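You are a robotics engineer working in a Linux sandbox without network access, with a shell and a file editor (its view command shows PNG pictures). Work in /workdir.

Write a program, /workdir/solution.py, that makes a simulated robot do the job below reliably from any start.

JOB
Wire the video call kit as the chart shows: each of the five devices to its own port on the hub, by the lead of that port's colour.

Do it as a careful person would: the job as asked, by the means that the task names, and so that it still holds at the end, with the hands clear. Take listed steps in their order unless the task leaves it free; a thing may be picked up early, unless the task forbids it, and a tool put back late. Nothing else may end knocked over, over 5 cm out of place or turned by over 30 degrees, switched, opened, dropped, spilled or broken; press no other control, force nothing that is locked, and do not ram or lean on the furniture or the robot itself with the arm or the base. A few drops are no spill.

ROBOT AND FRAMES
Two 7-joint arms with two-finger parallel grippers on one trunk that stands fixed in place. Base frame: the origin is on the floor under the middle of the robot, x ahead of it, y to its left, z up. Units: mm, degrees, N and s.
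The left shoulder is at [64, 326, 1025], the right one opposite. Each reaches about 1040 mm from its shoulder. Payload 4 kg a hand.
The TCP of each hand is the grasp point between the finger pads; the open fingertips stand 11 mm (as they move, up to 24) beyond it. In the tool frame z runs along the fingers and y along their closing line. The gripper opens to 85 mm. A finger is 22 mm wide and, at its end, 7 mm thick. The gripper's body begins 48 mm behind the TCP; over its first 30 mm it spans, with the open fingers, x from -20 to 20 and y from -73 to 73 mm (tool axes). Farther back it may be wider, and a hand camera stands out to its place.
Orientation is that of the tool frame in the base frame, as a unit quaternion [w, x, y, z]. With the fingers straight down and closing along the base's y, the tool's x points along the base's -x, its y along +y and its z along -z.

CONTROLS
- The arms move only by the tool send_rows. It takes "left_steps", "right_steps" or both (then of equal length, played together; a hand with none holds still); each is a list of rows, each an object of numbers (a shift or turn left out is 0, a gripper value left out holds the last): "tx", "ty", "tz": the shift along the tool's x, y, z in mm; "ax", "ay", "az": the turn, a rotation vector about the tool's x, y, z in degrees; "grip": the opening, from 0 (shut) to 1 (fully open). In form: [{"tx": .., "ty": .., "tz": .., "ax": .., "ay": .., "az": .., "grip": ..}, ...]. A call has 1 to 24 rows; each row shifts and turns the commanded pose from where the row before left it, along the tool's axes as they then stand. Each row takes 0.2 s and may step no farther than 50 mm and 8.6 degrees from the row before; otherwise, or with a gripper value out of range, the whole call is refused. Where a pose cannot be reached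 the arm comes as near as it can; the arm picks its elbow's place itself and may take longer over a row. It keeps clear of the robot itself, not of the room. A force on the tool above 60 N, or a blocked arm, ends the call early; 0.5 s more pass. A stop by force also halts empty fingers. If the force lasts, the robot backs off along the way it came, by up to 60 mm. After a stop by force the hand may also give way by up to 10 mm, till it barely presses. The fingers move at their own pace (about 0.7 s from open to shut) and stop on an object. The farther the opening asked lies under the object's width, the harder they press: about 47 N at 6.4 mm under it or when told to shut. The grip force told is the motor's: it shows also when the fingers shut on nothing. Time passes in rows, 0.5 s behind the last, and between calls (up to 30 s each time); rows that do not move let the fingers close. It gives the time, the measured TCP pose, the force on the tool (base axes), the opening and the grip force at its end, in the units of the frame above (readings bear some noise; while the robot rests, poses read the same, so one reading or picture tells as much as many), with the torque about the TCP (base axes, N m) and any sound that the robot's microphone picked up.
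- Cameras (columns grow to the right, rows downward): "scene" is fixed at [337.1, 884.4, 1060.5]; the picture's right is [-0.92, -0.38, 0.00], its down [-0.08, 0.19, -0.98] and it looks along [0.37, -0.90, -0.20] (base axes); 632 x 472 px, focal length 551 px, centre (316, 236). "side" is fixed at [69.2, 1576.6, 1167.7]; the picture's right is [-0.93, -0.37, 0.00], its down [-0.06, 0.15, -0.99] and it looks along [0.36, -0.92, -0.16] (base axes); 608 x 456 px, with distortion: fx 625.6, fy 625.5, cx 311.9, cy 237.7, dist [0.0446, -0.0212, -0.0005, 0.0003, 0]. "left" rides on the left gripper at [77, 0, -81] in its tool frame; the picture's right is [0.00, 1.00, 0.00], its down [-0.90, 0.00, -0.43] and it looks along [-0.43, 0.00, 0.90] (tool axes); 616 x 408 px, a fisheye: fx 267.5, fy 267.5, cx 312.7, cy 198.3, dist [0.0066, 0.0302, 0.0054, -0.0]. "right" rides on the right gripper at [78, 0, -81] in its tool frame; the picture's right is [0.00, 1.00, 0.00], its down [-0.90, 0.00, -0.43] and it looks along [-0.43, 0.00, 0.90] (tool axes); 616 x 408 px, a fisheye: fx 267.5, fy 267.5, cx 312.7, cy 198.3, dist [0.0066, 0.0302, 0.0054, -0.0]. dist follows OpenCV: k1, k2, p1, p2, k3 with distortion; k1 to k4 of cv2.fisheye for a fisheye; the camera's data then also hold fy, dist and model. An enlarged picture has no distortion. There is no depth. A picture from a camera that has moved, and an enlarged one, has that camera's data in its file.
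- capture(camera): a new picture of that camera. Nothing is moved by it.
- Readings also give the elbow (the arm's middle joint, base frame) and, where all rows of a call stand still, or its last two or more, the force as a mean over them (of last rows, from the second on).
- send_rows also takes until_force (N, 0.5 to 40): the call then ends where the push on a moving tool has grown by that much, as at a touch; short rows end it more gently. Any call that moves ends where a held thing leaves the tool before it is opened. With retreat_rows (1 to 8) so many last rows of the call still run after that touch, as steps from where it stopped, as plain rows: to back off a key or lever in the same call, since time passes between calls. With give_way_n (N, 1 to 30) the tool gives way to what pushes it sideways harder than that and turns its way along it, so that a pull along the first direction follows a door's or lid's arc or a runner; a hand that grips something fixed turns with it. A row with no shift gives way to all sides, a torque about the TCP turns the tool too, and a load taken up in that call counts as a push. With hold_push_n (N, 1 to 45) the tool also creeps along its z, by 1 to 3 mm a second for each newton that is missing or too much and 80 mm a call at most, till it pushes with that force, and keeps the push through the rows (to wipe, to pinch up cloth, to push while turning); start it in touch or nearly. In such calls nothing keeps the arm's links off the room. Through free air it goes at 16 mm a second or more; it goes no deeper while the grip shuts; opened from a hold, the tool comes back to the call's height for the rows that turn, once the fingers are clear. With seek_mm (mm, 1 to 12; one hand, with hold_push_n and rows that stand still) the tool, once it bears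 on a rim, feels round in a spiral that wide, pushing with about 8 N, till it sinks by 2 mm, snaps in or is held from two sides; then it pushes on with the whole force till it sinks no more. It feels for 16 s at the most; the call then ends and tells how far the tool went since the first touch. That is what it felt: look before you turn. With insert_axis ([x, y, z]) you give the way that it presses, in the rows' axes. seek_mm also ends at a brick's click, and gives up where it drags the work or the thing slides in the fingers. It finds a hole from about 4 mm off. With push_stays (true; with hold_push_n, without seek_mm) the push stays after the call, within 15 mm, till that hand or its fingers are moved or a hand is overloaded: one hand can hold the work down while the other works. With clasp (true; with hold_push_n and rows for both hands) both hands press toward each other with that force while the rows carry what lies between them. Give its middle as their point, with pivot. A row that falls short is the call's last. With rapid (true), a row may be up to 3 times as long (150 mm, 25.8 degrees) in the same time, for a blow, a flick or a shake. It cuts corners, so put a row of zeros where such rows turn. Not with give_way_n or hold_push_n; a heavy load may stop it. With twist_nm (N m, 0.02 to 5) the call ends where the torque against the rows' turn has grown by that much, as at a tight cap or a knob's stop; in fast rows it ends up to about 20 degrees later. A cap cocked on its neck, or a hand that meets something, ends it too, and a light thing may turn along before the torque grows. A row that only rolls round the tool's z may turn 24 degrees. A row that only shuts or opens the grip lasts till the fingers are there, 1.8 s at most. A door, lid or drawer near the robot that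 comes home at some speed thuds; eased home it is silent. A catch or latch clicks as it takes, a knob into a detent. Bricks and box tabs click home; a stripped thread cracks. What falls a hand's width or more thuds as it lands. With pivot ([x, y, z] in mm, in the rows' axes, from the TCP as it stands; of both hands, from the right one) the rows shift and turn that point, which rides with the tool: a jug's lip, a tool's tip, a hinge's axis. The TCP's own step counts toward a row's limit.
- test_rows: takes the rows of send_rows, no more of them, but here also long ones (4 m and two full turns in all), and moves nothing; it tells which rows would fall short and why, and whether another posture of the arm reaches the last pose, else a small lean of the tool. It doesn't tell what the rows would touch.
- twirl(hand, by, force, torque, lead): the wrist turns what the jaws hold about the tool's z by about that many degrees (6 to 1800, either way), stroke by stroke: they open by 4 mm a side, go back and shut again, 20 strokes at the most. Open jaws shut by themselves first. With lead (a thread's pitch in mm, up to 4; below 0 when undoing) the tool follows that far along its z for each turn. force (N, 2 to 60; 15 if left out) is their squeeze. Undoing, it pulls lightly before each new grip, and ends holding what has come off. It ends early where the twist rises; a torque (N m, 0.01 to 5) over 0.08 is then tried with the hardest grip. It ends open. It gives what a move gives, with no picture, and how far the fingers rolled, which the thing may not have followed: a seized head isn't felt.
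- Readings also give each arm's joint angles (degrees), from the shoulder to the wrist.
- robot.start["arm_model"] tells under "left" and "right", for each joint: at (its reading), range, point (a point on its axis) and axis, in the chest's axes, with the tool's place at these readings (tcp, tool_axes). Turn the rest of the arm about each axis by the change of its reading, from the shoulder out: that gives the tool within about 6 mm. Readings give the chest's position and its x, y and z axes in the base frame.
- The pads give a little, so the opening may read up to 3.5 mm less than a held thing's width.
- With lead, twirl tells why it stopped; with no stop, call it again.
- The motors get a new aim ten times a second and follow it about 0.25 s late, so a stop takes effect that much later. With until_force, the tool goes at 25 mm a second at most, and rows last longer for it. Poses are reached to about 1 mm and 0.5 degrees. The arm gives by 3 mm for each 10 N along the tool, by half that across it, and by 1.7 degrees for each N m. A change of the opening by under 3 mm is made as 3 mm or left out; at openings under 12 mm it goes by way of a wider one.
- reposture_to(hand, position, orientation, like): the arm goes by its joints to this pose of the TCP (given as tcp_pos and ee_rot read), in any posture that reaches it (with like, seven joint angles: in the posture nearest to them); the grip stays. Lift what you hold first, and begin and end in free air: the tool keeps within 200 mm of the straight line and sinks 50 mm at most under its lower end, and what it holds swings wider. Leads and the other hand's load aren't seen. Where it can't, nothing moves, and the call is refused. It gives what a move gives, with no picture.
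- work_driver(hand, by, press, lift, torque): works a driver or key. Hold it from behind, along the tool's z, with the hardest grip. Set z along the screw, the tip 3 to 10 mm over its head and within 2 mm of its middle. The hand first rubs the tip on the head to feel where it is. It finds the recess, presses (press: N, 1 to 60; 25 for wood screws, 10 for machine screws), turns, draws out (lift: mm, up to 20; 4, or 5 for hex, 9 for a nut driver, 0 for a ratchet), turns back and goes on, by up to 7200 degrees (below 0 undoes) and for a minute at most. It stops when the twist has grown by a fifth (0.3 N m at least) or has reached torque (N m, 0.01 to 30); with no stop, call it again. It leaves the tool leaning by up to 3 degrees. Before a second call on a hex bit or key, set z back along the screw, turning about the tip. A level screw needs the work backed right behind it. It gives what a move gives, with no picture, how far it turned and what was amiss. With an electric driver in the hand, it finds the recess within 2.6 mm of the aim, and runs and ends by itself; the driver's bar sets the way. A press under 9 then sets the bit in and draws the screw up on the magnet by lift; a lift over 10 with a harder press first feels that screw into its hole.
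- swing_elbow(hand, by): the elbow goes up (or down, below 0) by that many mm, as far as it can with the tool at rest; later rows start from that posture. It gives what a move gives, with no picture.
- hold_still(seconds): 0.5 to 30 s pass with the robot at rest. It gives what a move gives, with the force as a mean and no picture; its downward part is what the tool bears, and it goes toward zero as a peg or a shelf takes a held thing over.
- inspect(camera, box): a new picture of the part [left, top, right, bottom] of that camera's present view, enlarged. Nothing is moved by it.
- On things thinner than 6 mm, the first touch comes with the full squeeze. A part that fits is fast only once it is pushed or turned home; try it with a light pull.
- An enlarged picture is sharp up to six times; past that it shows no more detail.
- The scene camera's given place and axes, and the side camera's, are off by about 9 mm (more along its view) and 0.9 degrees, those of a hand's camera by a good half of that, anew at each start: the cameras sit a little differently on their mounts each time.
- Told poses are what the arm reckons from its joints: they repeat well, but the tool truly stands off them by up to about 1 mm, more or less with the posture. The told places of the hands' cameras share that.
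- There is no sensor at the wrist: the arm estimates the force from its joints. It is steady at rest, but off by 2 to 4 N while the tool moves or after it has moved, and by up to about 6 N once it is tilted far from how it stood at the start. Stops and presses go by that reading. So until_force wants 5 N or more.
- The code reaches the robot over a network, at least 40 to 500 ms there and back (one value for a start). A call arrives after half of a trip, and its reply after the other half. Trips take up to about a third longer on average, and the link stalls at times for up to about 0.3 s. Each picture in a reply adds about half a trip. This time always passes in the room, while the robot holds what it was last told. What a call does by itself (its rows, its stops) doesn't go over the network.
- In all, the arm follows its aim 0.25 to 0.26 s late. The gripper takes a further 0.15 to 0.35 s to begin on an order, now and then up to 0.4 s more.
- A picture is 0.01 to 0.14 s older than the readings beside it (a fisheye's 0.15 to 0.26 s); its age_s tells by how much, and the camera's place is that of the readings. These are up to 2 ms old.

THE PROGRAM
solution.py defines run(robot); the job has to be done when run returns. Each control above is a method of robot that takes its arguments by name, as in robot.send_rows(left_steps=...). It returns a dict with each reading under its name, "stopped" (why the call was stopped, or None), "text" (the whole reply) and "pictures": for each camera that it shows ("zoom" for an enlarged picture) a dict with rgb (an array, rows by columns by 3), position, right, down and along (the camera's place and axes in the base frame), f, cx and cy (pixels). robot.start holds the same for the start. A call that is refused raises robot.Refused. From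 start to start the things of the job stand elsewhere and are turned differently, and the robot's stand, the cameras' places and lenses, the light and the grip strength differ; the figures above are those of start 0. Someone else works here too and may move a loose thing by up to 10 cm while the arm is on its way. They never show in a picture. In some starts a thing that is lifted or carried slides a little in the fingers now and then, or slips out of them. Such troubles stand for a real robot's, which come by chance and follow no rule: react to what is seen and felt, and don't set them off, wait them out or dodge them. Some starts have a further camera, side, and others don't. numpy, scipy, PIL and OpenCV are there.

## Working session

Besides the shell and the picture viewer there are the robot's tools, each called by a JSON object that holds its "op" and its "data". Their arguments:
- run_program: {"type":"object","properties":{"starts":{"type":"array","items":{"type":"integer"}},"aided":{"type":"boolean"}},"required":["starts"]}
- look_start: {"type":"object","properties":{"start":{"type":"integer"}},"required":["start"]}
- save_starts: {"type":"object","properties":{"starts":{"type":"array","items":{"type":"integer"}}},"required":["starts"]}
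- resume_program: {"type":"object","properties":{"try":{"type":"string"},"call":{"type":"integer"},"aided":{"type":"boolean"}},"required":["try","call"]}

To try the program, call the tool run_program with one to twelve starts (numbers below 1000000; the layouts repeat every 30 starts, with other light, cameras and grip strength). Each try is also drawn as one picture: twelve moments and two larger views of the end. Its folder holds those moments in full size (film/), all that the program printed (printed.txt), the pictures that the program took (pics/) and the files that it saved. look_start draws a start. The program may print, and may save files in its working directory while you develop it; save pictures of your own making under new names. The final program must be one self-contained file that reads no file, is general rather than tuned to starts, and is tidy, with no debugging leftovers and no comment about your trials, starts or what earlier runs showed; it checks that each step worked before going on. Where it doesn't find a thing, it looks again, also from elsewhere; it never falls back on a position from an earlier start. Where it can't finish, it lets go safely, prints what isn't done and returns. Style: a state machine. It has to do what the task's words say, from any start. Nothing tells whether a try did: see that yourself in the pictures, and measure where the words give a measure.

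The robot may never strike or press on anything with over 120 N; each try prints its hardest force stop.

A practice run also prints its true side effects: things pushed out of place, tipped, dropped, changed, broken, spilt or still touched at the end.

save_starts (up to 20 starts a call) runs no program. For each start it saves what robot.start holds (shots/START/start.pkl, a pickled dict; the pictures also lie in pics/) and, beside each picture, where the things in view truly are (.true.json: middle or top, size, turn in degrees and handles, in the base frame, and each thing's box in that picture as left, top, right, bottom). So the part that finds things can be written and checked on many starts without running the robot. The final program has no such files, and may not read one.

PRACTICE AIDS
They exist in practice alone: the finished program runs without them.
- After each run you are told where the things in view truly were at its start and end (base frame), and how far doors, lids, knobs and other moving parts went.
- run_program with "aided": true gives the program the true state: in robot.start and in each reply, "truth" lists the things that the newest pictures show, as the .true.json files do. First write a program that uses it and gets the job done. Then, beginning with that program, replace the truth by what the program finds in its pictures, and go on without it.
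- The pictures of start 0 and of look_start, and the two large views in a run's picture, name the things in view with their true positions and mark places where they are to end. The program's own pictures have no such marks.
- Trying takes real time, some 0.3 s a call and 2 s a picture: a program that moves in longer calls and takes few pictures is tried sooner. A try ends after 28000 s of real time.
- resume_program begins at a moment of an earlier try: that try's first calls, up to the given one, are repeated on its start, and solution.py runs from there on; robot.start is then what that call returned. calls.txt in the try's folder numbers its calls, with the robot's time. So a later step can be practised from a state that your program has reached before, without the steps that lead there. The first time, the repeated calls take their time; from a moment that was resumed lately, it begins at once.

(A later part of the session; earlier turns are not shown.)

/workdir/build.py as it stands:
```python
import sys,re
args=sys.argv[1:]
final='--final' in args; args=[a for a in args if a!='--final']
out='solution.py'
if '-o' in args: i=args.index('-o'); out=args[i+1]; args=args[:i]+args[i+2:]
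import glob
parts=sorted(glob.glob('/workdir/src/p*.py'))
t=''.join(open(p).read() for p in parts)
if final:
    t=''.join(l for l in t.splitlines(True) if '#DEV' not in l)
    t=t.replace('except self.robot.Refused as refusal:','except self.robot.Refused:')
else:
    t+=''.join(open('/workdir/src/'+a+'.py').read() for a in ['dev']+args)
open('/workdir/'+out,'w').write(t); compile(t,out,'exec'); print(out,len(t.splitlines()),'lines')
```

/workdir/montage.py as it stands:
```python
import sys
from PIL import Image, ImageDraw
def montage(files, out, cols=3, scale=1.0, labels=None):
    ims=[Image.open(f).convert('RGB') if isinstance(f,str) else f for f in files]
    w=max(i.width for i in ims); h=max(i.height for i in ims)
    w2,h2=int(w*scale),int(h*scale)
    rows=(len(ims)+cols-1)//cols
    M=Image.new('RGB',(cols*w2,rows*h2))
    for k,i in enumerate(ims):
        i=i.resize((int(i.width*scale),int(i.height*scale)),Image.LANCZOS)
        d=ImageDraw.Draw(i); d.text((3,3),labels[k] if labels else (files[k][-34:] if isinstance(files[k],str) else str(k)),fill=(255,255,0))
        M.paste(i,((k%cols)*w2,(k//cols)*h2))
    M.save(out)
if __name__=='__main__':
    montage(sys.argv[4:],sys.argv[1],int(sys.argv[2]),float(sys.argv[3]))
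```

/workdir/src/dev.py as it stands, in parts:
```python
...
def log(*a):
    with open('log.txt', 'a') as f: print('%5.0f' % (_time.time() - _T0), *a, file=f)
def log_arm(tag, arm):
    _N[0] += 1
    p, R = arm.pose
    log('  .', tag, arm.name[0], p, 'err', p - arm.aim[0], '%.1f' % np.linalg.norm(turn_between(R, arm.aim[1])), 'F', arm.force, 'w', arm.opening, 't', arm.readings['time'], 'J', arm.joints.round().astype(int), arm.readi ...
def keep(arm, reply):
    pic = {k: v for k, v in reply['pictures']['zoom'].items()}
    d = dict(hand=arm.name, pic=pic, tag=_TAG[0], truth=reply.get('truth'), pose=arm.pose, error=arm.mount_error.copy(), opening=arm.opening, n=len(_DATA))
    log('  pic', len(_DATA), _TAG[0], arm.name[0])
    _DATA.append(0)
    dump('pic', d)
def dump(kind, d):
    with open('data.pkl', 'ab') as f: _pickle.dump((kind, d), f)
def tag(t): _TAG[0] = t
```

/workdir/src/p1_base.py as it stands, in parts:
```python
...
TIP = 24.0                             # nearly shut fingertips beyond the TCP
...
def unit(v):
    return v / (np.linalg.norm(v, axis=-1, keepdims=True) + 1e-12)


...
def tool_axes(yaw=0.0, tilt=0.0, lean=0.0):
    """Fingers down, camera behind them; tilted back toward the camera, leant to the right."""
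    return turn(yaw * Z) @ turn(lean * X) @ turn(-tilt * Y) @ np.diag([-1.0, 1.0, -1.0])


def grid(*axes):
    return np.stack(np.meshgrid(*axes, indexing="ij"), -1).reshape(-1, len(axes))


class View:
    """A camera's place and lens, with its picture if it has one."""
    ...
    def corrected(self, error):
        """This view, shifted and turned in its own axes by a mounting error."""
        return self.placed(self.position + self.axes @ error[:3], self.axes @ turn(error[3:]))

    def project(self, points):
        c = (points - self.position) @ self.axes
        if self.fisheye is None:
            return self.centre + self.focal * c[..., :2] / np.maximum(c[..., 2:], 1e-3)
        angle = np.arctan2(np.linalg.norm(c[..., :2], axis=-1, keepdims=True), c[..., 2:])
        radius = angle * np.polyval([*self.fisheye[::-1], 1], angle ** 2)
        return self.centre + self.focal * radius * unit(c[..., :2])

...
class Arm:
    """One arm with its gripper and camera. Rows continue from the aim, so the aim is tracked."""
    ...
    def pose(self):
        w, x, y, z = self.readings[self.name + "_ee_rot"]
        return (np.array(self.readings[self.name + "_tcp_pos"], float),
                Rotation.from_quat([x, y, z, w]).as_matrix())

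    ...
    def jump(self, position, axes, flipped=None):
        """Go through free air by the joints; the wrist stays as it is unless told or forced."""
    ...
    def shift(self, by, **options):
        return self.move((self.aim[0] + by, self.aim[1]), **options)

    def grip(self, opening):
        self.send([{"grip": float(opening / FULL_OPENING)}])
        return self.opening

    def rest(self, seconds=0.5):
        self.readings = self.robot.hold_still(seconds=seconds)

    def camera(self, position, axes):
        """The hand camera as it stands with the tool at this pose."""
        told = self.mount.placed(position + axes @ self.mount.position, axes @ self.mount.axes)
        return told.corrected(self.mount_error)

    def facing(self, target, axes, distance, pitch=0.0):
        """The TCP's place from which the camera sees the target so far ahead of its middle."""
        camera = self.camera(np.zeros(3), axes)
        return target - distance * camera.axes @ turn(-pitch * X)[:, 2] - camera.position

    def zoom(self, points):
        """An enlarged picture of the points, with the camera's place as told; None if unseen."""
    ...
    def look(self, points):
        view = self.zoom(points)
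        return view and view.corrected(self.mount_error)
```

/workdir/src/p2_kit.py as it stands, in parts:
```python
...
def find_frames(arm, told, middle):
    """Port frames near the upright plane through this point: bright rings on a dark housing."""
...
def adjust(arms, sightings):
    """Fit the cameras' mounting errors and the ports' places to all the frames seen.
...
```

{"op": "run_program", "data": {"starts": [0,1,2,3], "aided": true}}

```text
start 0: the program ran to its end; ended at 109 s after 51 calls; force stops 0; side effects: none; picture: runs/011_start0/film.png
truly, at the start (base frame, mm): blue lead middle [642.0, 183.0, 742.0]; blue plug middle [645.0, 305.0, 745.0], turned -7.0 degrees; blue plug middle [689.0, 299.0, 745.0], turned -8.0 degrees; yellow lead middle [606.0, -246.0, 744.0]; yellow plug middle [540.0, -161.0, 747.0], turned 28.0 degrees; yellow plug middle [577.0, -143.0, 747.0], turned 24.0 degrees; green lead middle [547.0, -9.0, 743.0]; green plug middle [568.0, 108.0, 747.0], turned -21.0 degrees; green plug middle [609.0, 93.0, 747.0], turned -21.0 degrees; red lead middle [543.0, 193.0, 743.0]; red plug middle [551.0, 314.0, 746.0], turned -6.0 degrees; red plug middle [595.0, 309.0, 746.0], turned -6.0 degrees; white lead middle [652.0, -173.0, 743.0]; white plug middle [641.0, -6.0, 746.0], turned -6.0 degrees; white plug middle [682.0, -24.0, 746.0], turned 0.0 degrees
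truly, at the end (base frame, mm): blue lead middle [642.0, 183.0, 742.0]; blue plug middle [645.0, 305.0, 745.0], turned -7.0 degrees; blue plug middle [689.0, 299.0, 745.0], turned -8.0 degrees; yellow lead middle [606.0, -246.0, 744.0]; yellow plug middle [540.0, -161.0, 747.0], turned 28.0 degrees; yellow plug middle [577.0, -143.0, 747.0], turned 24.0 degrees; green lead middle [547.0, -9.0, 743.0]; green plug middle [568.0, 108.0, 747.0], turned -21.0 degrees; green plug middle [609.0, 93.0, 747.0], turned -21.0 degrees; red lead middle [543.0, 193.0, 743.0]; red plug middle [551.0, 314.0, 746.0], turned -6.0 degrees; red plug middle [595.0, 309.0, 746.0], turned -6.0 degrees; white lead middle [652.0, -173.0, 743.0]; white plug middle [641.0, -6.0, 746.0], turned -6.0 degrees; white plug middle [682.0, -24.0, 746.0], turned 0.0 degrees

start 1: the program ran to its end; ended at 154 s after 51 calls; force stops 0; side effects: none; picture: runs/011_start1/film.png
truly, at the start (base frame, mm): blue lead middle [643.0, 320.0, 742.0]; blue plug middle [617.0, 455.0, 745.0], turned 2.0 degrees; blue plug middle [661.0, 456.0, 745.0], turned 2.0 degrees; yellow lead middle [569.0, -207.0, 743.0]; yellow plug middle [545.0, -103.0, 747.0], turned 1.0 degrees; yellow plug middle [589.0, -102.0, 747.0], turned 1.0 degrees; green lead middle [495.0, 92.0, 742.0]; green plug middle [530.0, 207.0, 747.0], turned -28.0 degrees; green plug middle [570.0, 187.0, 747.0], turned -28.0 degrees; red lead middle [533.0, 248.0, 743.0]; red plug middle [531.0, 373.0, 746.0], turned -10.0 degrees; red plug middle [574.0, 365.0, 746.0], turned -10.0 degrees; white lead middle [660.0, -156.0, 742.0]; white plug middle [616.0, -12.0, 746.0], turned 26.0 degrees; white plug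 middle [656.0, 7.0, 746.0], turned 26.0 degrees
truly, at the end (base frame, mm): blue lead middle [643.0, 320.0, 742.0]; blue plug middle [617.0, 455.0, 745.0], turned 2.0 degrees; blue plug middle [661.0, 456.0, 745.0], turned 2.0 degrees; yellow lead middle [569.0, -207.0, 743.0]; yellow plug middle [545.0, -103.0, 747.0], turned 1.0 degrees; yellow plug middle [589.0, -102.0, 747.0], turned 1.0 degrees; green lead middle [495.0, 92.0, 742.0]; green plug middle [530.0, 207.0, 747.0], turned -28.0 degrees; green plug middle [570.0, 187.0, 747.0], turned -28.0 degrees; red lead middle [533.0, 248.0, 743.0]; red plug middle [531.0, 373.0, 746.0], turned -10.0 degrees; red plug middle [574.0, 365.0, 746.0], turned -10.0 degrees; white lead middle [660.0, -156.0, 742.0]; white plug middle [616.0, -12.0, 746.0], turned 26.0 degrees; white plug middle [656.0, 7.0, 746.0], turned 26.0 degrees

start 2: the program ran to its end; ended at 105 s after 51 calls; force stops 0; side effects: none; picture: runs/011_start2/film.png
truly, at the start (base frame, mm): blue lead middle [667.0, 171.0, 742.0]; blue plug middle [638.0, 301.0, 745.0], turned 10.0 degrees; blue plug middle [682.0, 309.0, 745.0], turned 10.0 degrees; yellow lead middle [626.0, -281.0, 743.0]; yellow plug middle [588.0, -182.0, 747.0], turned 9.0 degrees; yellow plug middle [631.0, -175.0, 747.0], turned 9.0 degrees; green lead middle [588.0, -14.0, 743.0]; green plug middle [571.0, 102.0, 747.0], turned 4.0 degrees; green plug middle [615.0, 105.0, 747.0], turned 4.0 degrees; red lead middle [546.0, 348.0, 743.0]; red plug middle [584.0, 467.0, 746.0], turned -28.0 degrees; red plug middle [622.0, 446.0, 746.0], turned -28.0 degrees; white lead middle [678.0, -217.0, 773.0]; white plug middle [621.0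, -81.0, 746.0], turned 17.0 degrees; white plug middle [663.0, -68.0, 746.0], turned 17.0 degrees
truly, at the end (base frame, mm): blue lead middle [667.0, 171.0, 742.0]; blue plug middle [638.0, 301.0, 745.0], turned 10.0 degrees; blue plug middle [682.0, 309.0, 745.0], turned 10.0 degrees; yellow lead middle [626.0, -281.0, 743.0]; yellow plug middle [588.0, -182.0, 747.0], turned 9.0 degrees; yellow plug middle [631.0, -175.0, 747.0], turned 9.0 degrees; green lead middle [588.0, -14.0, 743.0]; green plug middle [571.0, 102.0, 747.0], turned 4.0 degrees; green plug middle [615.0, 105.0, 747.0], turned 4.0 degrees; red lead middle [546.0, 348.0, 743.0]; red plug middle [584.0, 467.0, 746.0], turned -28.0 degrees; red plug middle [622.0, 446.0, 746.0], turned -28.0 degrees; white lead middle [678.0, -217.0, 773.0]; white plug middle [621.0, -81.0, 746.0], turned 17.0 degrees; white plug middle [663.0, -68.0, 746.0], turned 17.0 degrees

start 3: the program ran to its end; ended at 142 s after 51 calls; force stops 0; side effects: none; picture: runs/011_start3/film.png
truly, at the start (base frame, mm): blue lead middle [663.0, 275.0, 742.0]; blue plug middle [644.0, 408.0, 745.0], turned 6.0 degrees; blue plug middle [688.0, 412.0, 745.0], turned 6.0 degrees; yellow lead middle [564.0, -200.0, 745.0]; yellow plug middle [548.0, -93.0, 747.0], turned -2.0 degrees; yellow plug middle [585.0, -98.0, 747.0], turned 0.0 degrees; green lead middle [536.0, 70.0, 743.0]; green plug middle [543.0, 190.0, 747.0], turned -14.0 degrees; green plug middle [586.0, 179.0, 747.0], turned -14.0 degrees; red lead middle [586.0, 469.0, 743.0]; red plug middle [634.0, 585.0, 746.0], turned -33.0 degrees; red plug middle [671.0, 561.0, 746.0], turned -33.0 degrees; white lead middle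 [585.0, -103.0, 742.0]; white plug middle [625.0, 52.0, 746.0], turned -22.0 degrees; white plug middle [666.0, 35.0, 746.0], turned -23.0 degrees
truly, at the end (base frame, mm): blue lead middle [663.0, 275.0, 742.0]; blue plug middle [644.0, 408.0, 745.0], turned 6.0 degrees; blue plug middle [688.0, 412.0, 745.0], turned 6.0 degrees; yellow lead middle [564.0, -200.0, 745.0]; yellow plug middle [548.0, -93.0, 747.0], turned -2.0 degrees; yellow plug middle [585.0, -98.0, 747.0], turned 0.0 degrees; green lead middle [536.0, 70.0, 743.0]; green plug middle [543.0, 190.0, 747.0], turned -14.0 degrees; green plug middle [586.0, 179.0, 747.0], turned -14.0 degrees; red lead middle [586.0, 469.0, 743.0]; red plug middle [634.0, 585.0, 746.0], turned -33.0 degrees; red plug middle [671.0, 561.0, 746.0], turned -33.0 degrees; white lead middle [585.0, -103.0, 742.0]; white plug middle [625.0, 52.0, 746.0], turned -22.0 degrees; white plug middle [666.0, 35.0, 746.0], turned -23.0 degrees
```

```bash
cd /workdir; ls runs; d=$(ls -d runs/*/ | tail -1); ls $d; grep -v '  \. \|  pic' $d/log.txt | cut -c1-260; grep '  \. ' $d/log.txt | head -8 | cut -c1-200
```

```text
003_start0
004_start0
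005_start0
006_start0
006_start6
007_start0
008_start0
009_start0
010_start1
011_start0
011_start1
011_start2
011_start3
calls.txt
data.pkl
film
film.png
log.txt
pics
printed.txt
solution.py
   11 [('yellow', array([705. , 370.4, 782.3])), ('blue', array([705. , 503.4, 781.3]))]
   14 [('white', array([705. , 118.3, 782.3])), ('green', array([705. , 162.4, 782. ])), ('yellow', array([705. , 251.3, 781.3])), ('blue', array([705. , 206.8, 781.7])), ('yellow', array([705. , 372.8, 780.3]))]
   21 [('green', array([705. , 164.8, 781.8])), ('white', array([705. , 120.6, 782. ])), ('red', array([705. ,  76.4, 782.1])), ('green', array([705. , -35.9, 782.1]))]
   24 [('red', array([ 705. , -153.2,  781.9])), ('white', array([ 705. , -280.6,  782.2]))]
   26 []
   28 adjust 13 [0.53, -0.11, 1.18, -0.16, -0.14, 0.38, -0.53, 0.11, -1.16, 0.04, -0.1, 0.13, -0.08, -0.04] rms 0.07
   28 yellow [703.8 371.2 783. ] 2
   28 blue [704.8 503.1 782.3] 1
   28 white [703.5 119.3 783.1] 2
   28 green [703.4 163.1 783.2] 2
   28 yellow [703.9 251.1 782.9] 1
   28 blue [705.5 206.7 781.8] 1
   28 red [704.2  75.3 782.6] 1
   28 green [703.4 -36.9 782.9] 1
   28 red [ 704.4 -154.2  782.3] 1
   28 white [ 703.3 -281.5  783. ] 1
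   32 [('yellow', array([705. , 251.6, 782.4])), ('blue', array([705. , 207.4, 782.3])), ('green', array([705. , 163.1, 782.4])), ('white', array([705. , 118.9, 782.3])), ('red', array([705. ,  74.6, 782.2]))]
   36 [('green', array([705. , 163.3, 780.2])), ('white', array([705. , 118.7, 780.3])), ('red', array([705. ,  73.9, 780.5])), ('yellow', array([705. , 252.8, 779.9])), ('blue', array([705. , 208.1, 780.1]))]
   40 [('yellow', array([705. , 251.3, 782.9])), ('blue', array([705. , 207.1, 782.9])), ('green', array([705. , 162.9, 782.8])), ('white', array([705. , 118.8, 782.9])), ('red', array([705. ,  74.6, 782.8]))]
   43 [('yellow', array([705. , 251.4, 783.6])), ('blue', array([705. , 207.5, 783.5])), ('green', array([705. , 163.5, 783.4])), ('white', array([705. , 119.8, 783.3])), ('red', array([705. ,  75.8, 783.2]))]
   45 [('yellow', array([705. , 371. , 782.6]))]
   47 [('blue', array([705. , 503.1, 782.7]))]
   53 [('yellow', array([705. , 251.8, 782.1])), ('blue', array([705. , 207.5, 782.1])), ('green', array([705. , 163.1, 782.1])), ('white', array([705. , 118.9, 782.1])), ('red', array([705. ,  74.6, 782. ]))]
   58 [('yellow', array([705., 256., 778.])), ('green', array([705. , 165.2, 778.2])), ('red', array([705. ,  74.7, 778.3])), ('blue', array([705. , 210.6, 778.1])), ('white', array([705. , 120.1, 778.3]))]
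   58 no reach [705.  163.1 782. ] 0 5
   58 no reach [705.  163.1 782. ] -50 25
   61 [('green', array([705. , -37. , 781.5]))]
   63 [('red', array([ 705. , -154.8,  781.9]))]
   65 [('white', array([ 705. , -282. ,  781.8]))]
   68 adjust 48 [-2.01, -1.43, 2.51, -0.48, -0.19, 0.37, -3.35, 0.72, 0.32, 0.06, -0.21, 0.09, 0.08, 0.01] rms 0.18
   68 white [ 705.5 -285.2  782.2] 2
   68 red [ 705.  -158.   782.6] 2
   68 green [704.8 -40.3 782.6] 2
   68 red [705.5  71.9 782.2] 7
   68 white [705.5 116.  782.3] 8
   68 green [705.5 160.  782.3] 8
   68 blue [705.5 204.2 782.2] 7
   68 yellow [705.5 248.3 782.3] 7
   68 yellow [705.1 368.3 782.5] 3
   68 blue [705.6 500.3 782.2] 2
    6   . jump r [ 450.1 -480.5 1050.1] err [ 0.1 -0.5  0.1] 0.4 F [-0.7 -2.2  0.7] w 85.3 t 10.4 J [ -86   32  -93  100 -144  -68  -13]  
    8   . jump l [ 449.7  480.2 1049.7] err [-0.3  0.2 -0.3] 0.1 F [1.5 0.2 0.1] w 85.3 t 13.6 J [-85  33 -93 100  37  69 166]  
   10   . jump l [556.1 499.5 925.5] err [-0.6 -0.3  0.1] 0.3 F [1.6 2.  1. ] w 85.3 t 16.3 J [-71  43 -71 111  64  35 148]  
   13   . jump l [556.7 259.5 925.3] err [ 0.  -0.3 -0.1] 0.2 F [ 1.6  0.9 -0.8] w 85.3 t 20.2 J [-37  42 -76 117  82  51  99]  
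   17   . jump l [ 449.7  479.6 1050. ] err [-0.3 -0.4  0. ] 0.2 F [0.5 0.7 0.3] w 85.3 t 24.9 J [-84  39 -99 100  44  74 160]  
   20   . jump r [557.1  20.6 924.7] err [-0.1  0.2 -0.7] 0.3 F [ 0.  -0.9  1.3] w 85.3 t 30.2 J [  13   48  -59   90 -104  -66  -94]  
   23   . jump r [ 557.5 -220.1  925.3] err [ 0.3 -0.5 -0.1] 0.3 F [-0.6 -1.9 -0.3] w 85.3 t 33.6 J [ -29   40  -71  115 -100  -51  -84]  
   25   . jump r [ 557.4 -440.1  924.9] err [ 0.2 -0.5 -0.5] 0.3 F [ 0.2 -1.3  1.7] w 85.3 t 36.9 J [ -66   43  -75  115 -106  -38  -49]  
```

```bash
cd /workdir; for s in 0 1 2 3; do d=runs/011_start$s; tail -1 $d/log.txt; stat -c '%y' $d/calls.txt; grep 'adjust\|no reach\|refused' $d/log.txt | cut -c1-200; grep -v '  \. \|  pic' $d/log.txt | tail -10 | awk '{printf "%s %s %s %s %s %s| ",$2,$3,$4,$5,$6,$7}'; echo; done; head -20 runs/011_start0/calls.txt | cut -c1-150
cat > devlib.py <<'E'
import pickle, numpy as np, cv2, importlib, sys, subprocess, os
from PIL import Image, ImageDraw
from montage import montage
np.set_printoptions(precision=1,suppress=True,linewidth=220)
def load(run):
    out=[]
    with open(f'/workdir/runs/{run}/data.pkl','rb') as f:
        while True:
            try: out.append(pickle.load(f))
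            except EOFError: break
    return out
def lib():
    import glob,types
    t=''.join(open(p).read() for p in sorted(glob.glob('/workdir/src/p*.py')))
    t+='\ndef log(*a): pass\ndef log_arm(*a): pass\ndef keep(*a): pass\ndef dump(*a): pass\ndef tag(*a): pass\n'
    open('/workdir/tmp/offl.py','w').write(t); sys.path.insert(0,'/workdir/tmp'); import offl; return offl
def pics(D,tag=None): return [d for k,d in D if k=='pic' and (tag is None or d['tag'].startswith(tag))]
E
python3 - <<'E'
from devlib import *
S=lib(); ims=[]
for s in range(4):
    D=load(f'011_start{s}')
    for d in pics(D,'survey')[2:6]: ims.append(Image.fromarray(d['pic']['rgb']))
print([i.size for i in ims[:4]],[round(d['pic']['f']) for d in pics(D,'survey')])
montage(ims,'tmp/m1.png',4,0.62)
E
```

```text
   85   pic 23 survey r
1970-01-01 00:00:00.000000000 +0000
   31 adjust 14 [-1.94, -3.36, -4.4, -0.17, 0.04, 0.38, 1.63, 3.19, 4.27, -0.02, 0.37, -0.56, -0.15, 0.17] rms 0.10
   59 no reach [705.  110.6 782. ] 0 5
   59 no reach [705.  110.6 782. ] -50 25
   68 adjust 49 [-3.7, 0.36, -6.89, -0.26, 0.09, 0.68, 2.29, 6.14, 2.18, -0.02, 0.08, -0.43, -0.2, -0.12] rms 0.26
white [ 704.2 -336. 781.5] 3| red [ 703.3 -208.7 782.2] 2| green [705. -91. 781.] 3 | red [704.6 21.4 781.1] 7 | white [704.7 65.5 781.1] 7 | green [704.8 109.3 781.1] 8 | blue [705. 153.4 781.1] 8 | yellow [705.1 197.3 781.2] 7 | yellow [704.3 317.1 782.3] 2 | blue [704.6 450. 782. ] 2| 
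  111   pic 23 survey r
1970-01-01 00:00:00.000000000 +0000
   34 adjust 14 [0.74, -2.67, 6.34, -0.18, -0.17, -0.41, -0.78, 2.66, -6.44, 0.05, 0.31, 0.14, -0.05, 0.01] rms 0.07
   64 no reach [705.  158.3 782. ] 0 5
   64 no reach [705.  158.3 782. ] -50 25
   74 adjust 49 [3.37, -2.39, 7.05, -0.36, -0.49, -0.37, 0.2, 3.46, -6.12, -0.03, 0.4, 0.09, -0.11, -0.02] rms 0.18
white [ 705.6 -285.3 783.1] 3| red [ 705.7 -158.2 782.9] 2| green [705.7 -40.4 783.2] 2 | red [704.8 71.6 783.7] 7 | white [704.9 115.6 783.6] 8 | green [705. 159.5 783.6] 8 | blue [705. 203.6 783.5] 7 | yellow [705. 247.5 783.5] 7 | yellow [705. 367.5 783.7] 3 | blue [706.2 499.1 782.8] 2 | 
   81   pic 23 survey r
1970-01-01 00:00:00.000000000 +0000
   28 adjust 11 [1.19, 4.2, 5.18, 0.22, -0.14, -0.17, -1.09, -4.13, -5.47, 0.11, -0.13, -0.31, -0.08, -0.18] rms 0.09
   56 no reach [705.  108.1 782. ] 0 5
   56 no reach [705.  108.1 782. ] -50 25
   65 adjust 44 [1.44, 7.95, 6.73, 0.62, -0.35, 0.03, -0.46, -4.7, -6.22, -0.19, -0.0, -0.33, -0.2, -0.26] rms 0.40
adjust 44 [1.44, 7.95, 6.73, 0.62,| red [ 709.6 -208.2 781.9] 2| green [705.6 -90.4 785. ] 3| red [704. 21.4 785.5] 7 | white [704.2 65.3 785.6] 7 | green [704.5 109.2 785.4] 6 | blue [704.6 153.1 785.7] 8 | yellow [704.8 197. 785.8] 7 | yellow [704.6 316.9 787. ] 2| blue [704.7 449.3 786. ] 2| 
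  104   pic 23 survey r
1970-01-01 00:00:00.000000000 +0000
   28 adjust 13 [0.53, -0.11, 1.18, -0.16, -0.14, 0.38, -0.53, 0.11, -1.16, 0.04, -0.1, 0.13, -0.08, -0.04] rms 0.07
   58 no reach [705.  163.1 782. ] 0 5
   58 no reach [705.  163.1 782. ] -50 25
   68 adjust 48 [-2.01, -1.43, 2.51, -0.48, -0.19, 0.37, -3.35, 0.72, 0.32, 0.06, -0.21, 0.09, 0.08, 0.01] rms 0.18
white [ 705.5 -285.2 782.2] 2| red [ 705. -158. 782.6] 2| green [704.8 -40.3 782.6] 2 | red [705.5 71.9 782.2] 7 | white [705.5 116. 782.3] 8 | green [705.5 160. 782.3] 8 | blue [705.5 204.2 782.2] 7 | yellow [705.5 248.3 782.3] 7 | yellow [705.1 368.3 782.5] 3 | blue [705.6 500.3 782.2] 2 | 
1 10.6 s reposture_to
2 21.0 s reposture_to
3 23.5 s reposture_to
4 23.6 s inspect
5 26.9 s reposture_to
6 27.0 s inspect
7 31.0 s reposture_to
8 36.1 s reposture_to
9 36.2 s inspect
10 39.0 s reposture_to
11 39.0 s inspect
12 41.9 s reposture_to
13 42.0 s inspect
14 44.7 s reposture_to
15 50.5 s reposture_to
16 50.6 s inspect
17 54.3 s reposture_to
18 54.4 s inspect
19 59.2 s reposture_to
20 59.3 s inspect
[(616, 616), (616, 616), (616, 616), (616, 616)] [507, 506, 490, 494, 509, 508, 497, 498]
```

View /workdir/tmp/m1.png

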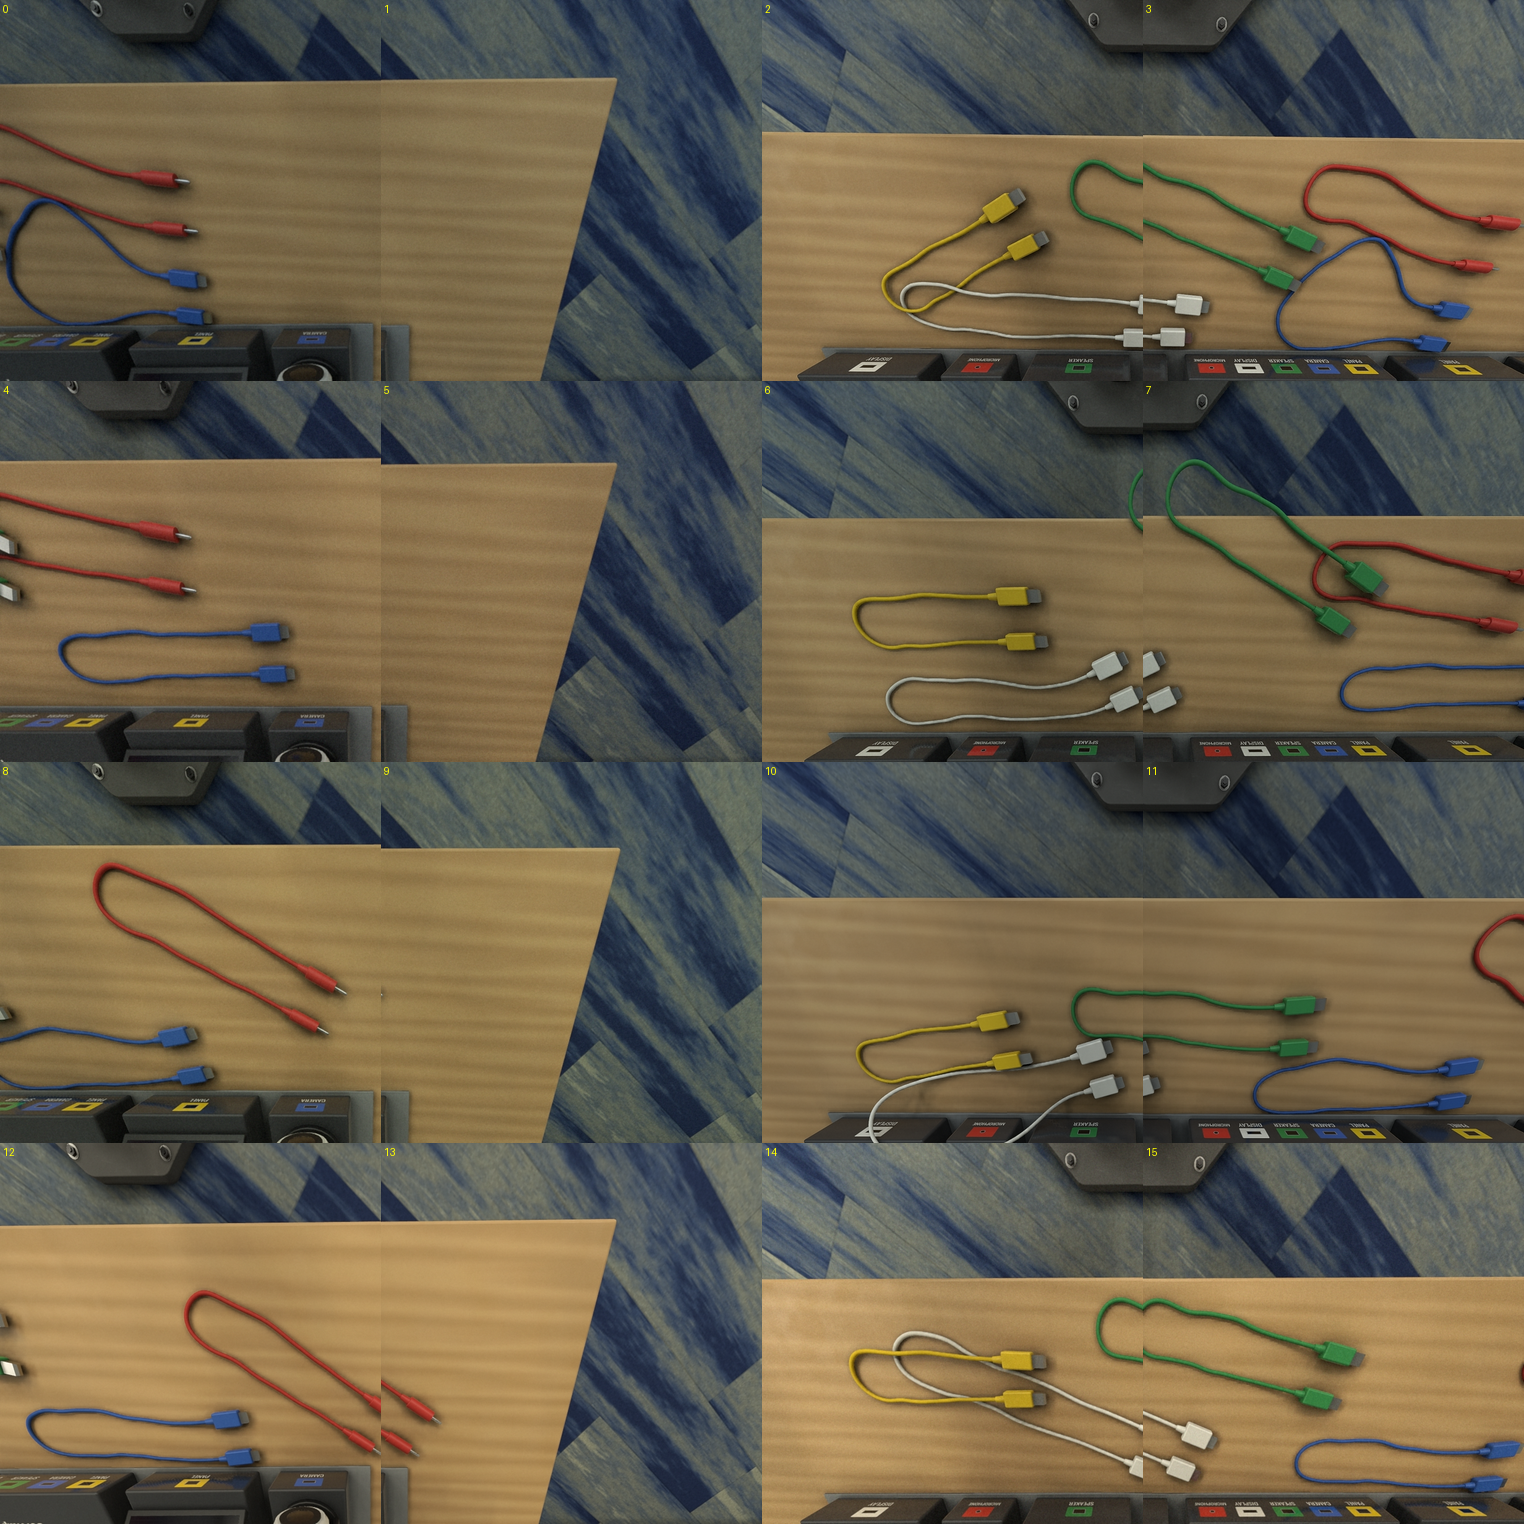

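```bash
cd /workdir; cat > tmp/cal1.py <<'E'
from devlib import *
S=lib()
for run in sys.argv[1:]:
    D=load(run); st=D[0][1]
    arms={n:S.Arm(None,n,st) for n in('left','right')}
    seen=[]
    for d in pics(D):
        if d['tag'] not in('scan','calib'): continue
        a=arms[d['hand']]; a.mount_error=d['error']; v=S.View(d['pic'])
        c=v.axes@S.unit(np.r_[(308-v.centre)/v.focal,1]); t=v.position+c*(705-v.position[0])/c[0]; t[2]=782
        f=S.find_frames(a,v,t); seen+=f
        for s in f: s.view.n=d['n']
    ports=S.adjust(list(arms.values()),seen)
    print(run,[a.mount_error.round(2).tolist() for a in arms.values()])
    rows={}
    for c,p,g in ports:
        for s in g:
            v=s.view.corrected(s.arm.mount_error); r=(v.project(p+S.CORNERS)-s.corners)*np.linalg.norm(p-v.position)/v.focal
            rows.setdefault((s.view.n,s.arm.name[0]),[]).append('%s %5.2f %5.2f (%.2f)'%(c[0],*r.mean(0),r.std(0).max()))
    for k in sorted(rows): print(k,' | '.join(rows[k]))
E
PYTHONPATH=. python3 tmp/cal1.py 011_start2 011_start1; python3 - <<'E'
from devlib import *
ims=[Image.open(f'/workdir/shots/{s}/pics/000_left.png').crop((150,170,470,400)) for s in range(12)]
montage(ims,'tmp/m1.png',4,1.2)
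E
```

```text
Traceback (most recent call last):
  File "/workdir/tmp/cal1.py", line 1, in <module>
    from devlib import *
  File "/workdir/devlib.py", line 1, in <module>
    import pickle, numpy as np, cv2, importlib, sys, subprocess, os
ModuleNotFoundError: No module named 'cv2'
```

View /workdir/tmp/m1.png

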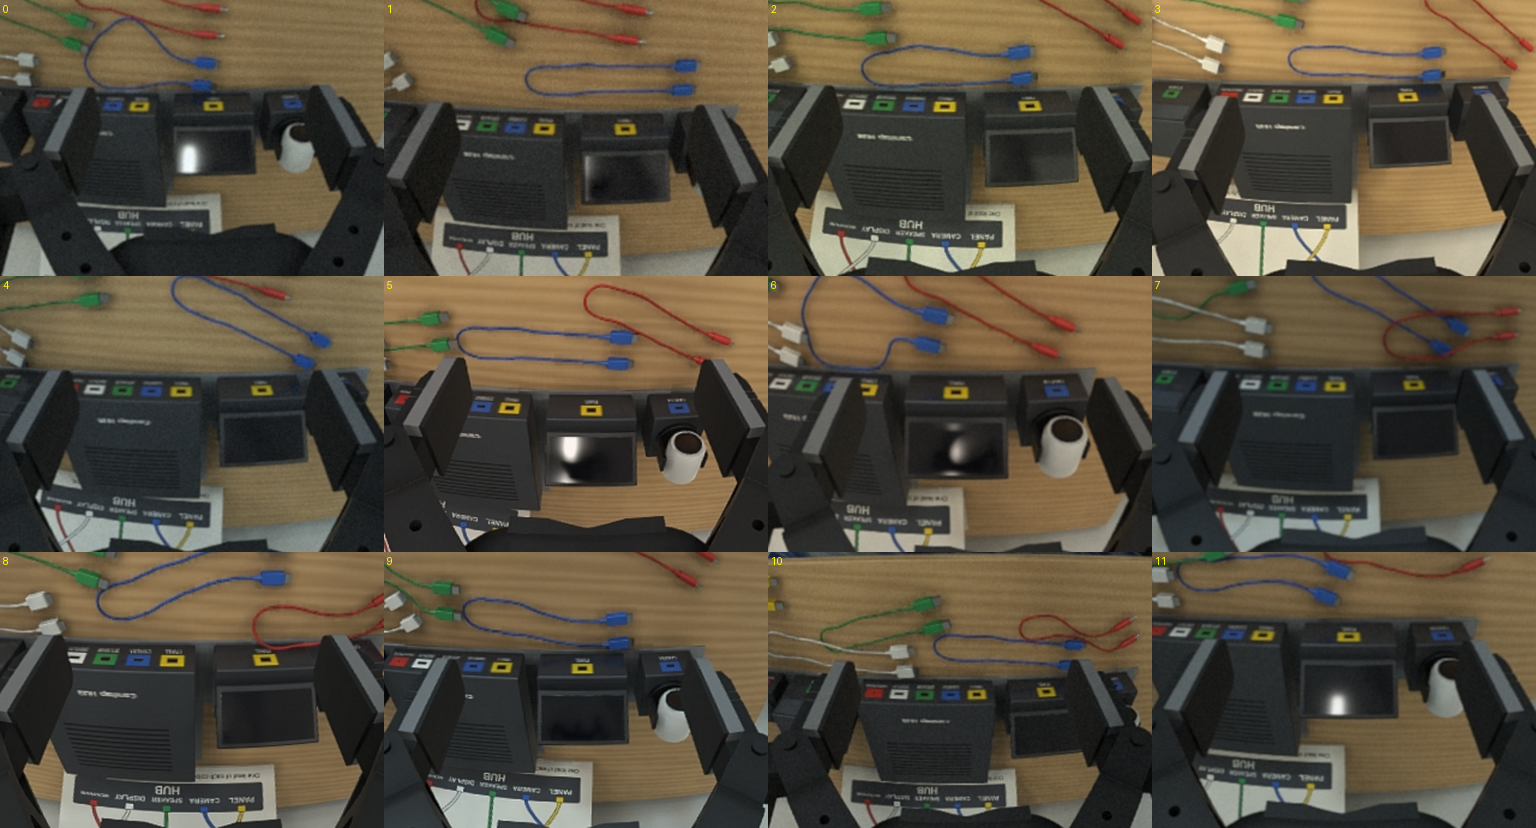

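```bash
cd /workdir; cat > py <<'E'
#!/bin/bash
PYTHONPATH=/workdir:$PYTHONPATH exec python3 "$@"
E
chmod +x py; ./py tmp/cal1.py 011_start2 011_start1
```

```text
011_start2 [[1.44, 7.95, 6.73, 0.62, -0.35, 0.03], [-0.46, -4.7, -6.21, -0.19, -0.0, -0.33]]
(0, 'l') b  0.05  0.02 (0.08)
(1, 'l') y  0.08 -0.12 (0.10) | y -0.01 -0.49 (0.13) | b -0.05 -0.46 (0.20)
(2, 'r') b  0.07 -0.14 (0.19) | g  0.11 -0.42 (0.12) | w -0.01 -0.41 (0.28) | r -0.04 -0.51 (0.16) | g  0.15  0.13 (0.17)
(3, 'r') g -0.03  0.28 (0.05) | r  0.09  0.16 (0.14)
(5, 'l') y  0.73 -0.44 (0.10) | b  0.81 -0.31 (0.06) | w  1.11 -0.32 (0.06) | r  1.33 -0.30 (0.07)
(6, 'l') y -0.29  0.33 (0.10) | b -0.31  0.34 (0.14) | g -0.24  0.24 (0.09) | w -0.19  0.30 (0.10) | r -0.16  0.32 (0.11)
(7, 'l') y -0.08  0.00 (0.08) | b -0.18  0.09 (0.12) | g -0.14  0.05 (0.07) | w -0.34  0.13 (0.11) | r -0.38  0.17 (0.17)
(8, 'l') y -0.10 -0.01 (0.13) | b -0.01  0.05 (0.10) | g  0.19 -0.11 (0.10) | w  0.07  0.07 (0.10) | r  0.14  0.11 (0.09)
(9, 'l') y -0.08  0.13 (0.14)
(10, 'l') b -0.05 -0.02 (0.11)
(11, 'r') y -0.29  1.15 (0.05) | b -0.27  1.06 (0.08) | g -0.13  0.74 (0.08) | w -0.30  0.87 (0.07) | r -0.38  0.84 (0.10)
(12, 'r') y  0.10 -0.03 (0.06) | b  0.12 -0.13 (0.12) | g  0.24 -0.35 (0.06) | w  0.34 -0.40 (0.07) | r  0.43 -0.52 (0.07)
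(13, 'r') g -0.11 -0.60 (0.04)
(14, 'r') r -0.12 -0.17 (0.30)
011_start1 [[3.37, -2.39, 7.05, -0.36, -0.49, -0.37], [0.2, 3.46, -6.12, -0.03, 0.4, 0.09]]
(0, 'l') b -0.22  0.02 (0.08) | y  0.04  0.24 (0.04)
(1, 'l') y -0.07  0.04 (0.09) | y -0.10 -0.15 (0.08) | b -0.07 -0.10 (0.12) | g -0.03 -0.09 (0.08) | w -0.00 -0.08 (0.09)
(2, 'r') g -0.00 -0.15 (0.10) | w -0.01 -0.05 (0.10) | r -0.04 -0.13 (0.19) | g -0.06 -0.04 (0.06)
(3, 'r') w  0.06 -0.07 (0.09) | r  0.01 -0.04 (0.12)
(4, 'r') w  0.01  0.15 (0.06)
(5, 'l') y -0.49  0.04 (0.10) | b -0.46 -0.03 (0.07) | g -0.41 -0.01 (0.08) | w -0.39 -0.07 (0.10) | r -0.33 -0.11 (0.09)
(6, 'l') y  0.08 -0.04 (0.04) | b  0.03 -0.03 (0.09) | g  0.00  0.01 (0.05) | w  0.00  0.03 (0.03) | r  0.01  0.05 (0.02)
(7, 'l') y  0.18 -0.19 (0.04) | b  0.16 -0.14 (0.10) | g  0.10 -0.09 (0.05) | w  0.09 -0.10 (0.03) | r  0.08 -0.06 (0.08)
(8, 'l') y  0.30  0.21 (0.05) | b  0.26  0.23 (0.06) | g  0.23  0.28 (0.05) | w  0.21  0.28 (0.02) | r  0.25  0.27 (0.06)
(9, 'l') y  0.03 -0.33 (0.02)
(10, 'l') b  0.22 -0.02 (0.07)
(11, 'r') y -0.01 -0.19 (0.04) | b -0.00 -0.19 (0.07) | g -0.02 -0.18 (0.03) | w -0.07 -0.19 (0.05) | r -0.14 -0.20 (0.07)
(12, 'r') y -0.00  0.24 (0.04) | b  0.03  0.25 (0.07) | g  0.07  0.31 (0.03) | w  0.09  0.30 (0.04) | r  0.10  0.29 (0.05)
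(13, 'r') g  0.06  0.04 (0.05)
(14, 'r') r -0.01  0.04 (0.03)
(15, 'r') w -0.08 -0.10 (0.09)
```

```bash
cd /workdir; cat > src/x_collect.py <<'E'


def run(robot):
    arms = [Arm(robot, n, robot.start) for n in ("left", "right")]
    dump('start', {k: v for k, v in robot.start.items()})
    left, right = arms
    row = np.array([705., 0, 782])
    seen = []
    def park(a): a.jump(np.array([450., 480 * a.side, 1050]), tool_axes(0, 15), a.side < 0)
    def shot(a, target, yaw, tilt, dist, half, lean=0, pitch=0, twice=False):
        R = tool_axes(yaw, tilt, lean)
        if not a.jump(a.facing(target, R, dist, pitch), R, a.side < 0): log('no reach', target, yaw, tilt, lean); return
        t = _TAG[0]
        if twice:
            tag('early'); v = a.zoom(target + grid([0], [-half, 0, half], [-45, 45])); tag(t)
            log('early', [s.middle for s in find_frames(a, v, target)][:2], v.position)
        a.rest(0.6)
        v = a.zoom(target + grid([0], [-half, 0, half], [-45, 45]))
        f = find_frames(a, v, target); seen.extend(f)
        if twice: log('late ', [s.middle for s in f][:2], v.position)
    park(right); park(left)
    tag('scan')
    for a, ys in ((left, (500, 260)), (right, (20, -220))):
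        for y in ys: shot(a, row + y * Y, 0, 30, 310, 160)
        park(a)
    ports = adjust(arms, seen)
    H = max([p[1] for c, p, g in ports if c == 'green'])
    for a in arms:
        tag('calib')
        s = a.side
        for k, (yaw, tilt, lean, dist) in enumerate(((0, 45, 0, 250), (45, 30, 0, 270), (0, 10, -35 * s, 260), (-35, 30, -20 * s, 270), (0, 15, 20 * s, 260))):
            shot(a, row + H * Y + (0 if s > 0 else -60) * Y, yaw, tilt, dist, 115, lean, twice=k < 2)
        for y in ((208, 340) if a.side > 0 else (-200, -318, -444)):
            shot(a, row + (H + y) * Y, 0, 20, 250, 60)
        p = np.array([560., H + (500 if s > 0 else -540), 900])
        a.jump(p, tool_axes(0, 0), a.side < 0)
        tag('pads')
        for o in (85, 30):
            a.grip(o); a.rest(); P, R = a.pose
            a.zoom(P + grid([11], [-o / 2 - 16, o / 2 + 16], [-40, 35]) @ R.T)
        a.grip(20)
        a.shift(-125 * Z); a.shift(-25 * Z, step=3, until_force=6); log('touch', a.pose[0], a.force)
        a.rest(); log('touch', a.pose[0], a.force)
        a.shift(100 * Z, opening=85)
        park(a)
    ports = adjust(arms, seen)
    log('ports', [(c[0], p) for c, p, g in sorted(ports, key=lambda t: t[1][1])])
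    dump('kit', dict(ports=[(c, p) for c, p, g in ports], errors=[a.mount_error for a in arms]))
    truth = {}
    tag('survey')
    for a, ys in ((left, (130, 400)), (right, (-150, -430))):
        for k, y in enumerate(ys):
            R = tool_axes(0, 5)
            cam = np.array([520 + 50 * k, H + y, 1100])
            a.jump(cam - a.camera(np.zeros(3), R).position, R, a.side < 0)
            for s in (-1, 1):
                a.look(grid([440, 580, 720], [H + y - s * 15, H + y + s * 290], [745]))
        park(a)
    for c in ('scene', 'left', 'right'):
        for t in robot.capture(camera=c)['truth']:
            if t['name'].endswith('plug'): truth[tuple(t['centre'])] = t
    dump('truth', list(truth.values()))
    for a in arms:
        for col in (('blue', 'red', 'green') if a.side > 0 else ('white', 'yellow')):
            ts = [t for t in truth.values() if t['name'].startswith(col)]
            if not ts: continue
            t = min(ts, key=lambda t: t['centre'][0]); c = np.array(t['centre'])
            R = tool_axes(t['yaw'] + 90, 15); p = np.array([c[0], c[1], 744]) - TIP * R[:, 2]
            tag('close %s' % col)
            for q in (p - 110 * R[:, 2] + 80 * R[:, 1] * np.sign(-R[0, 1]), p - 70 * R[:, 2]):
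                if a.jump(q, R): a.look(c + grid([-50, 50], [-50, 50], [0]))
        park(a)
E
python3 build.py x_collect
```

```text
solution.py 463 lines
```

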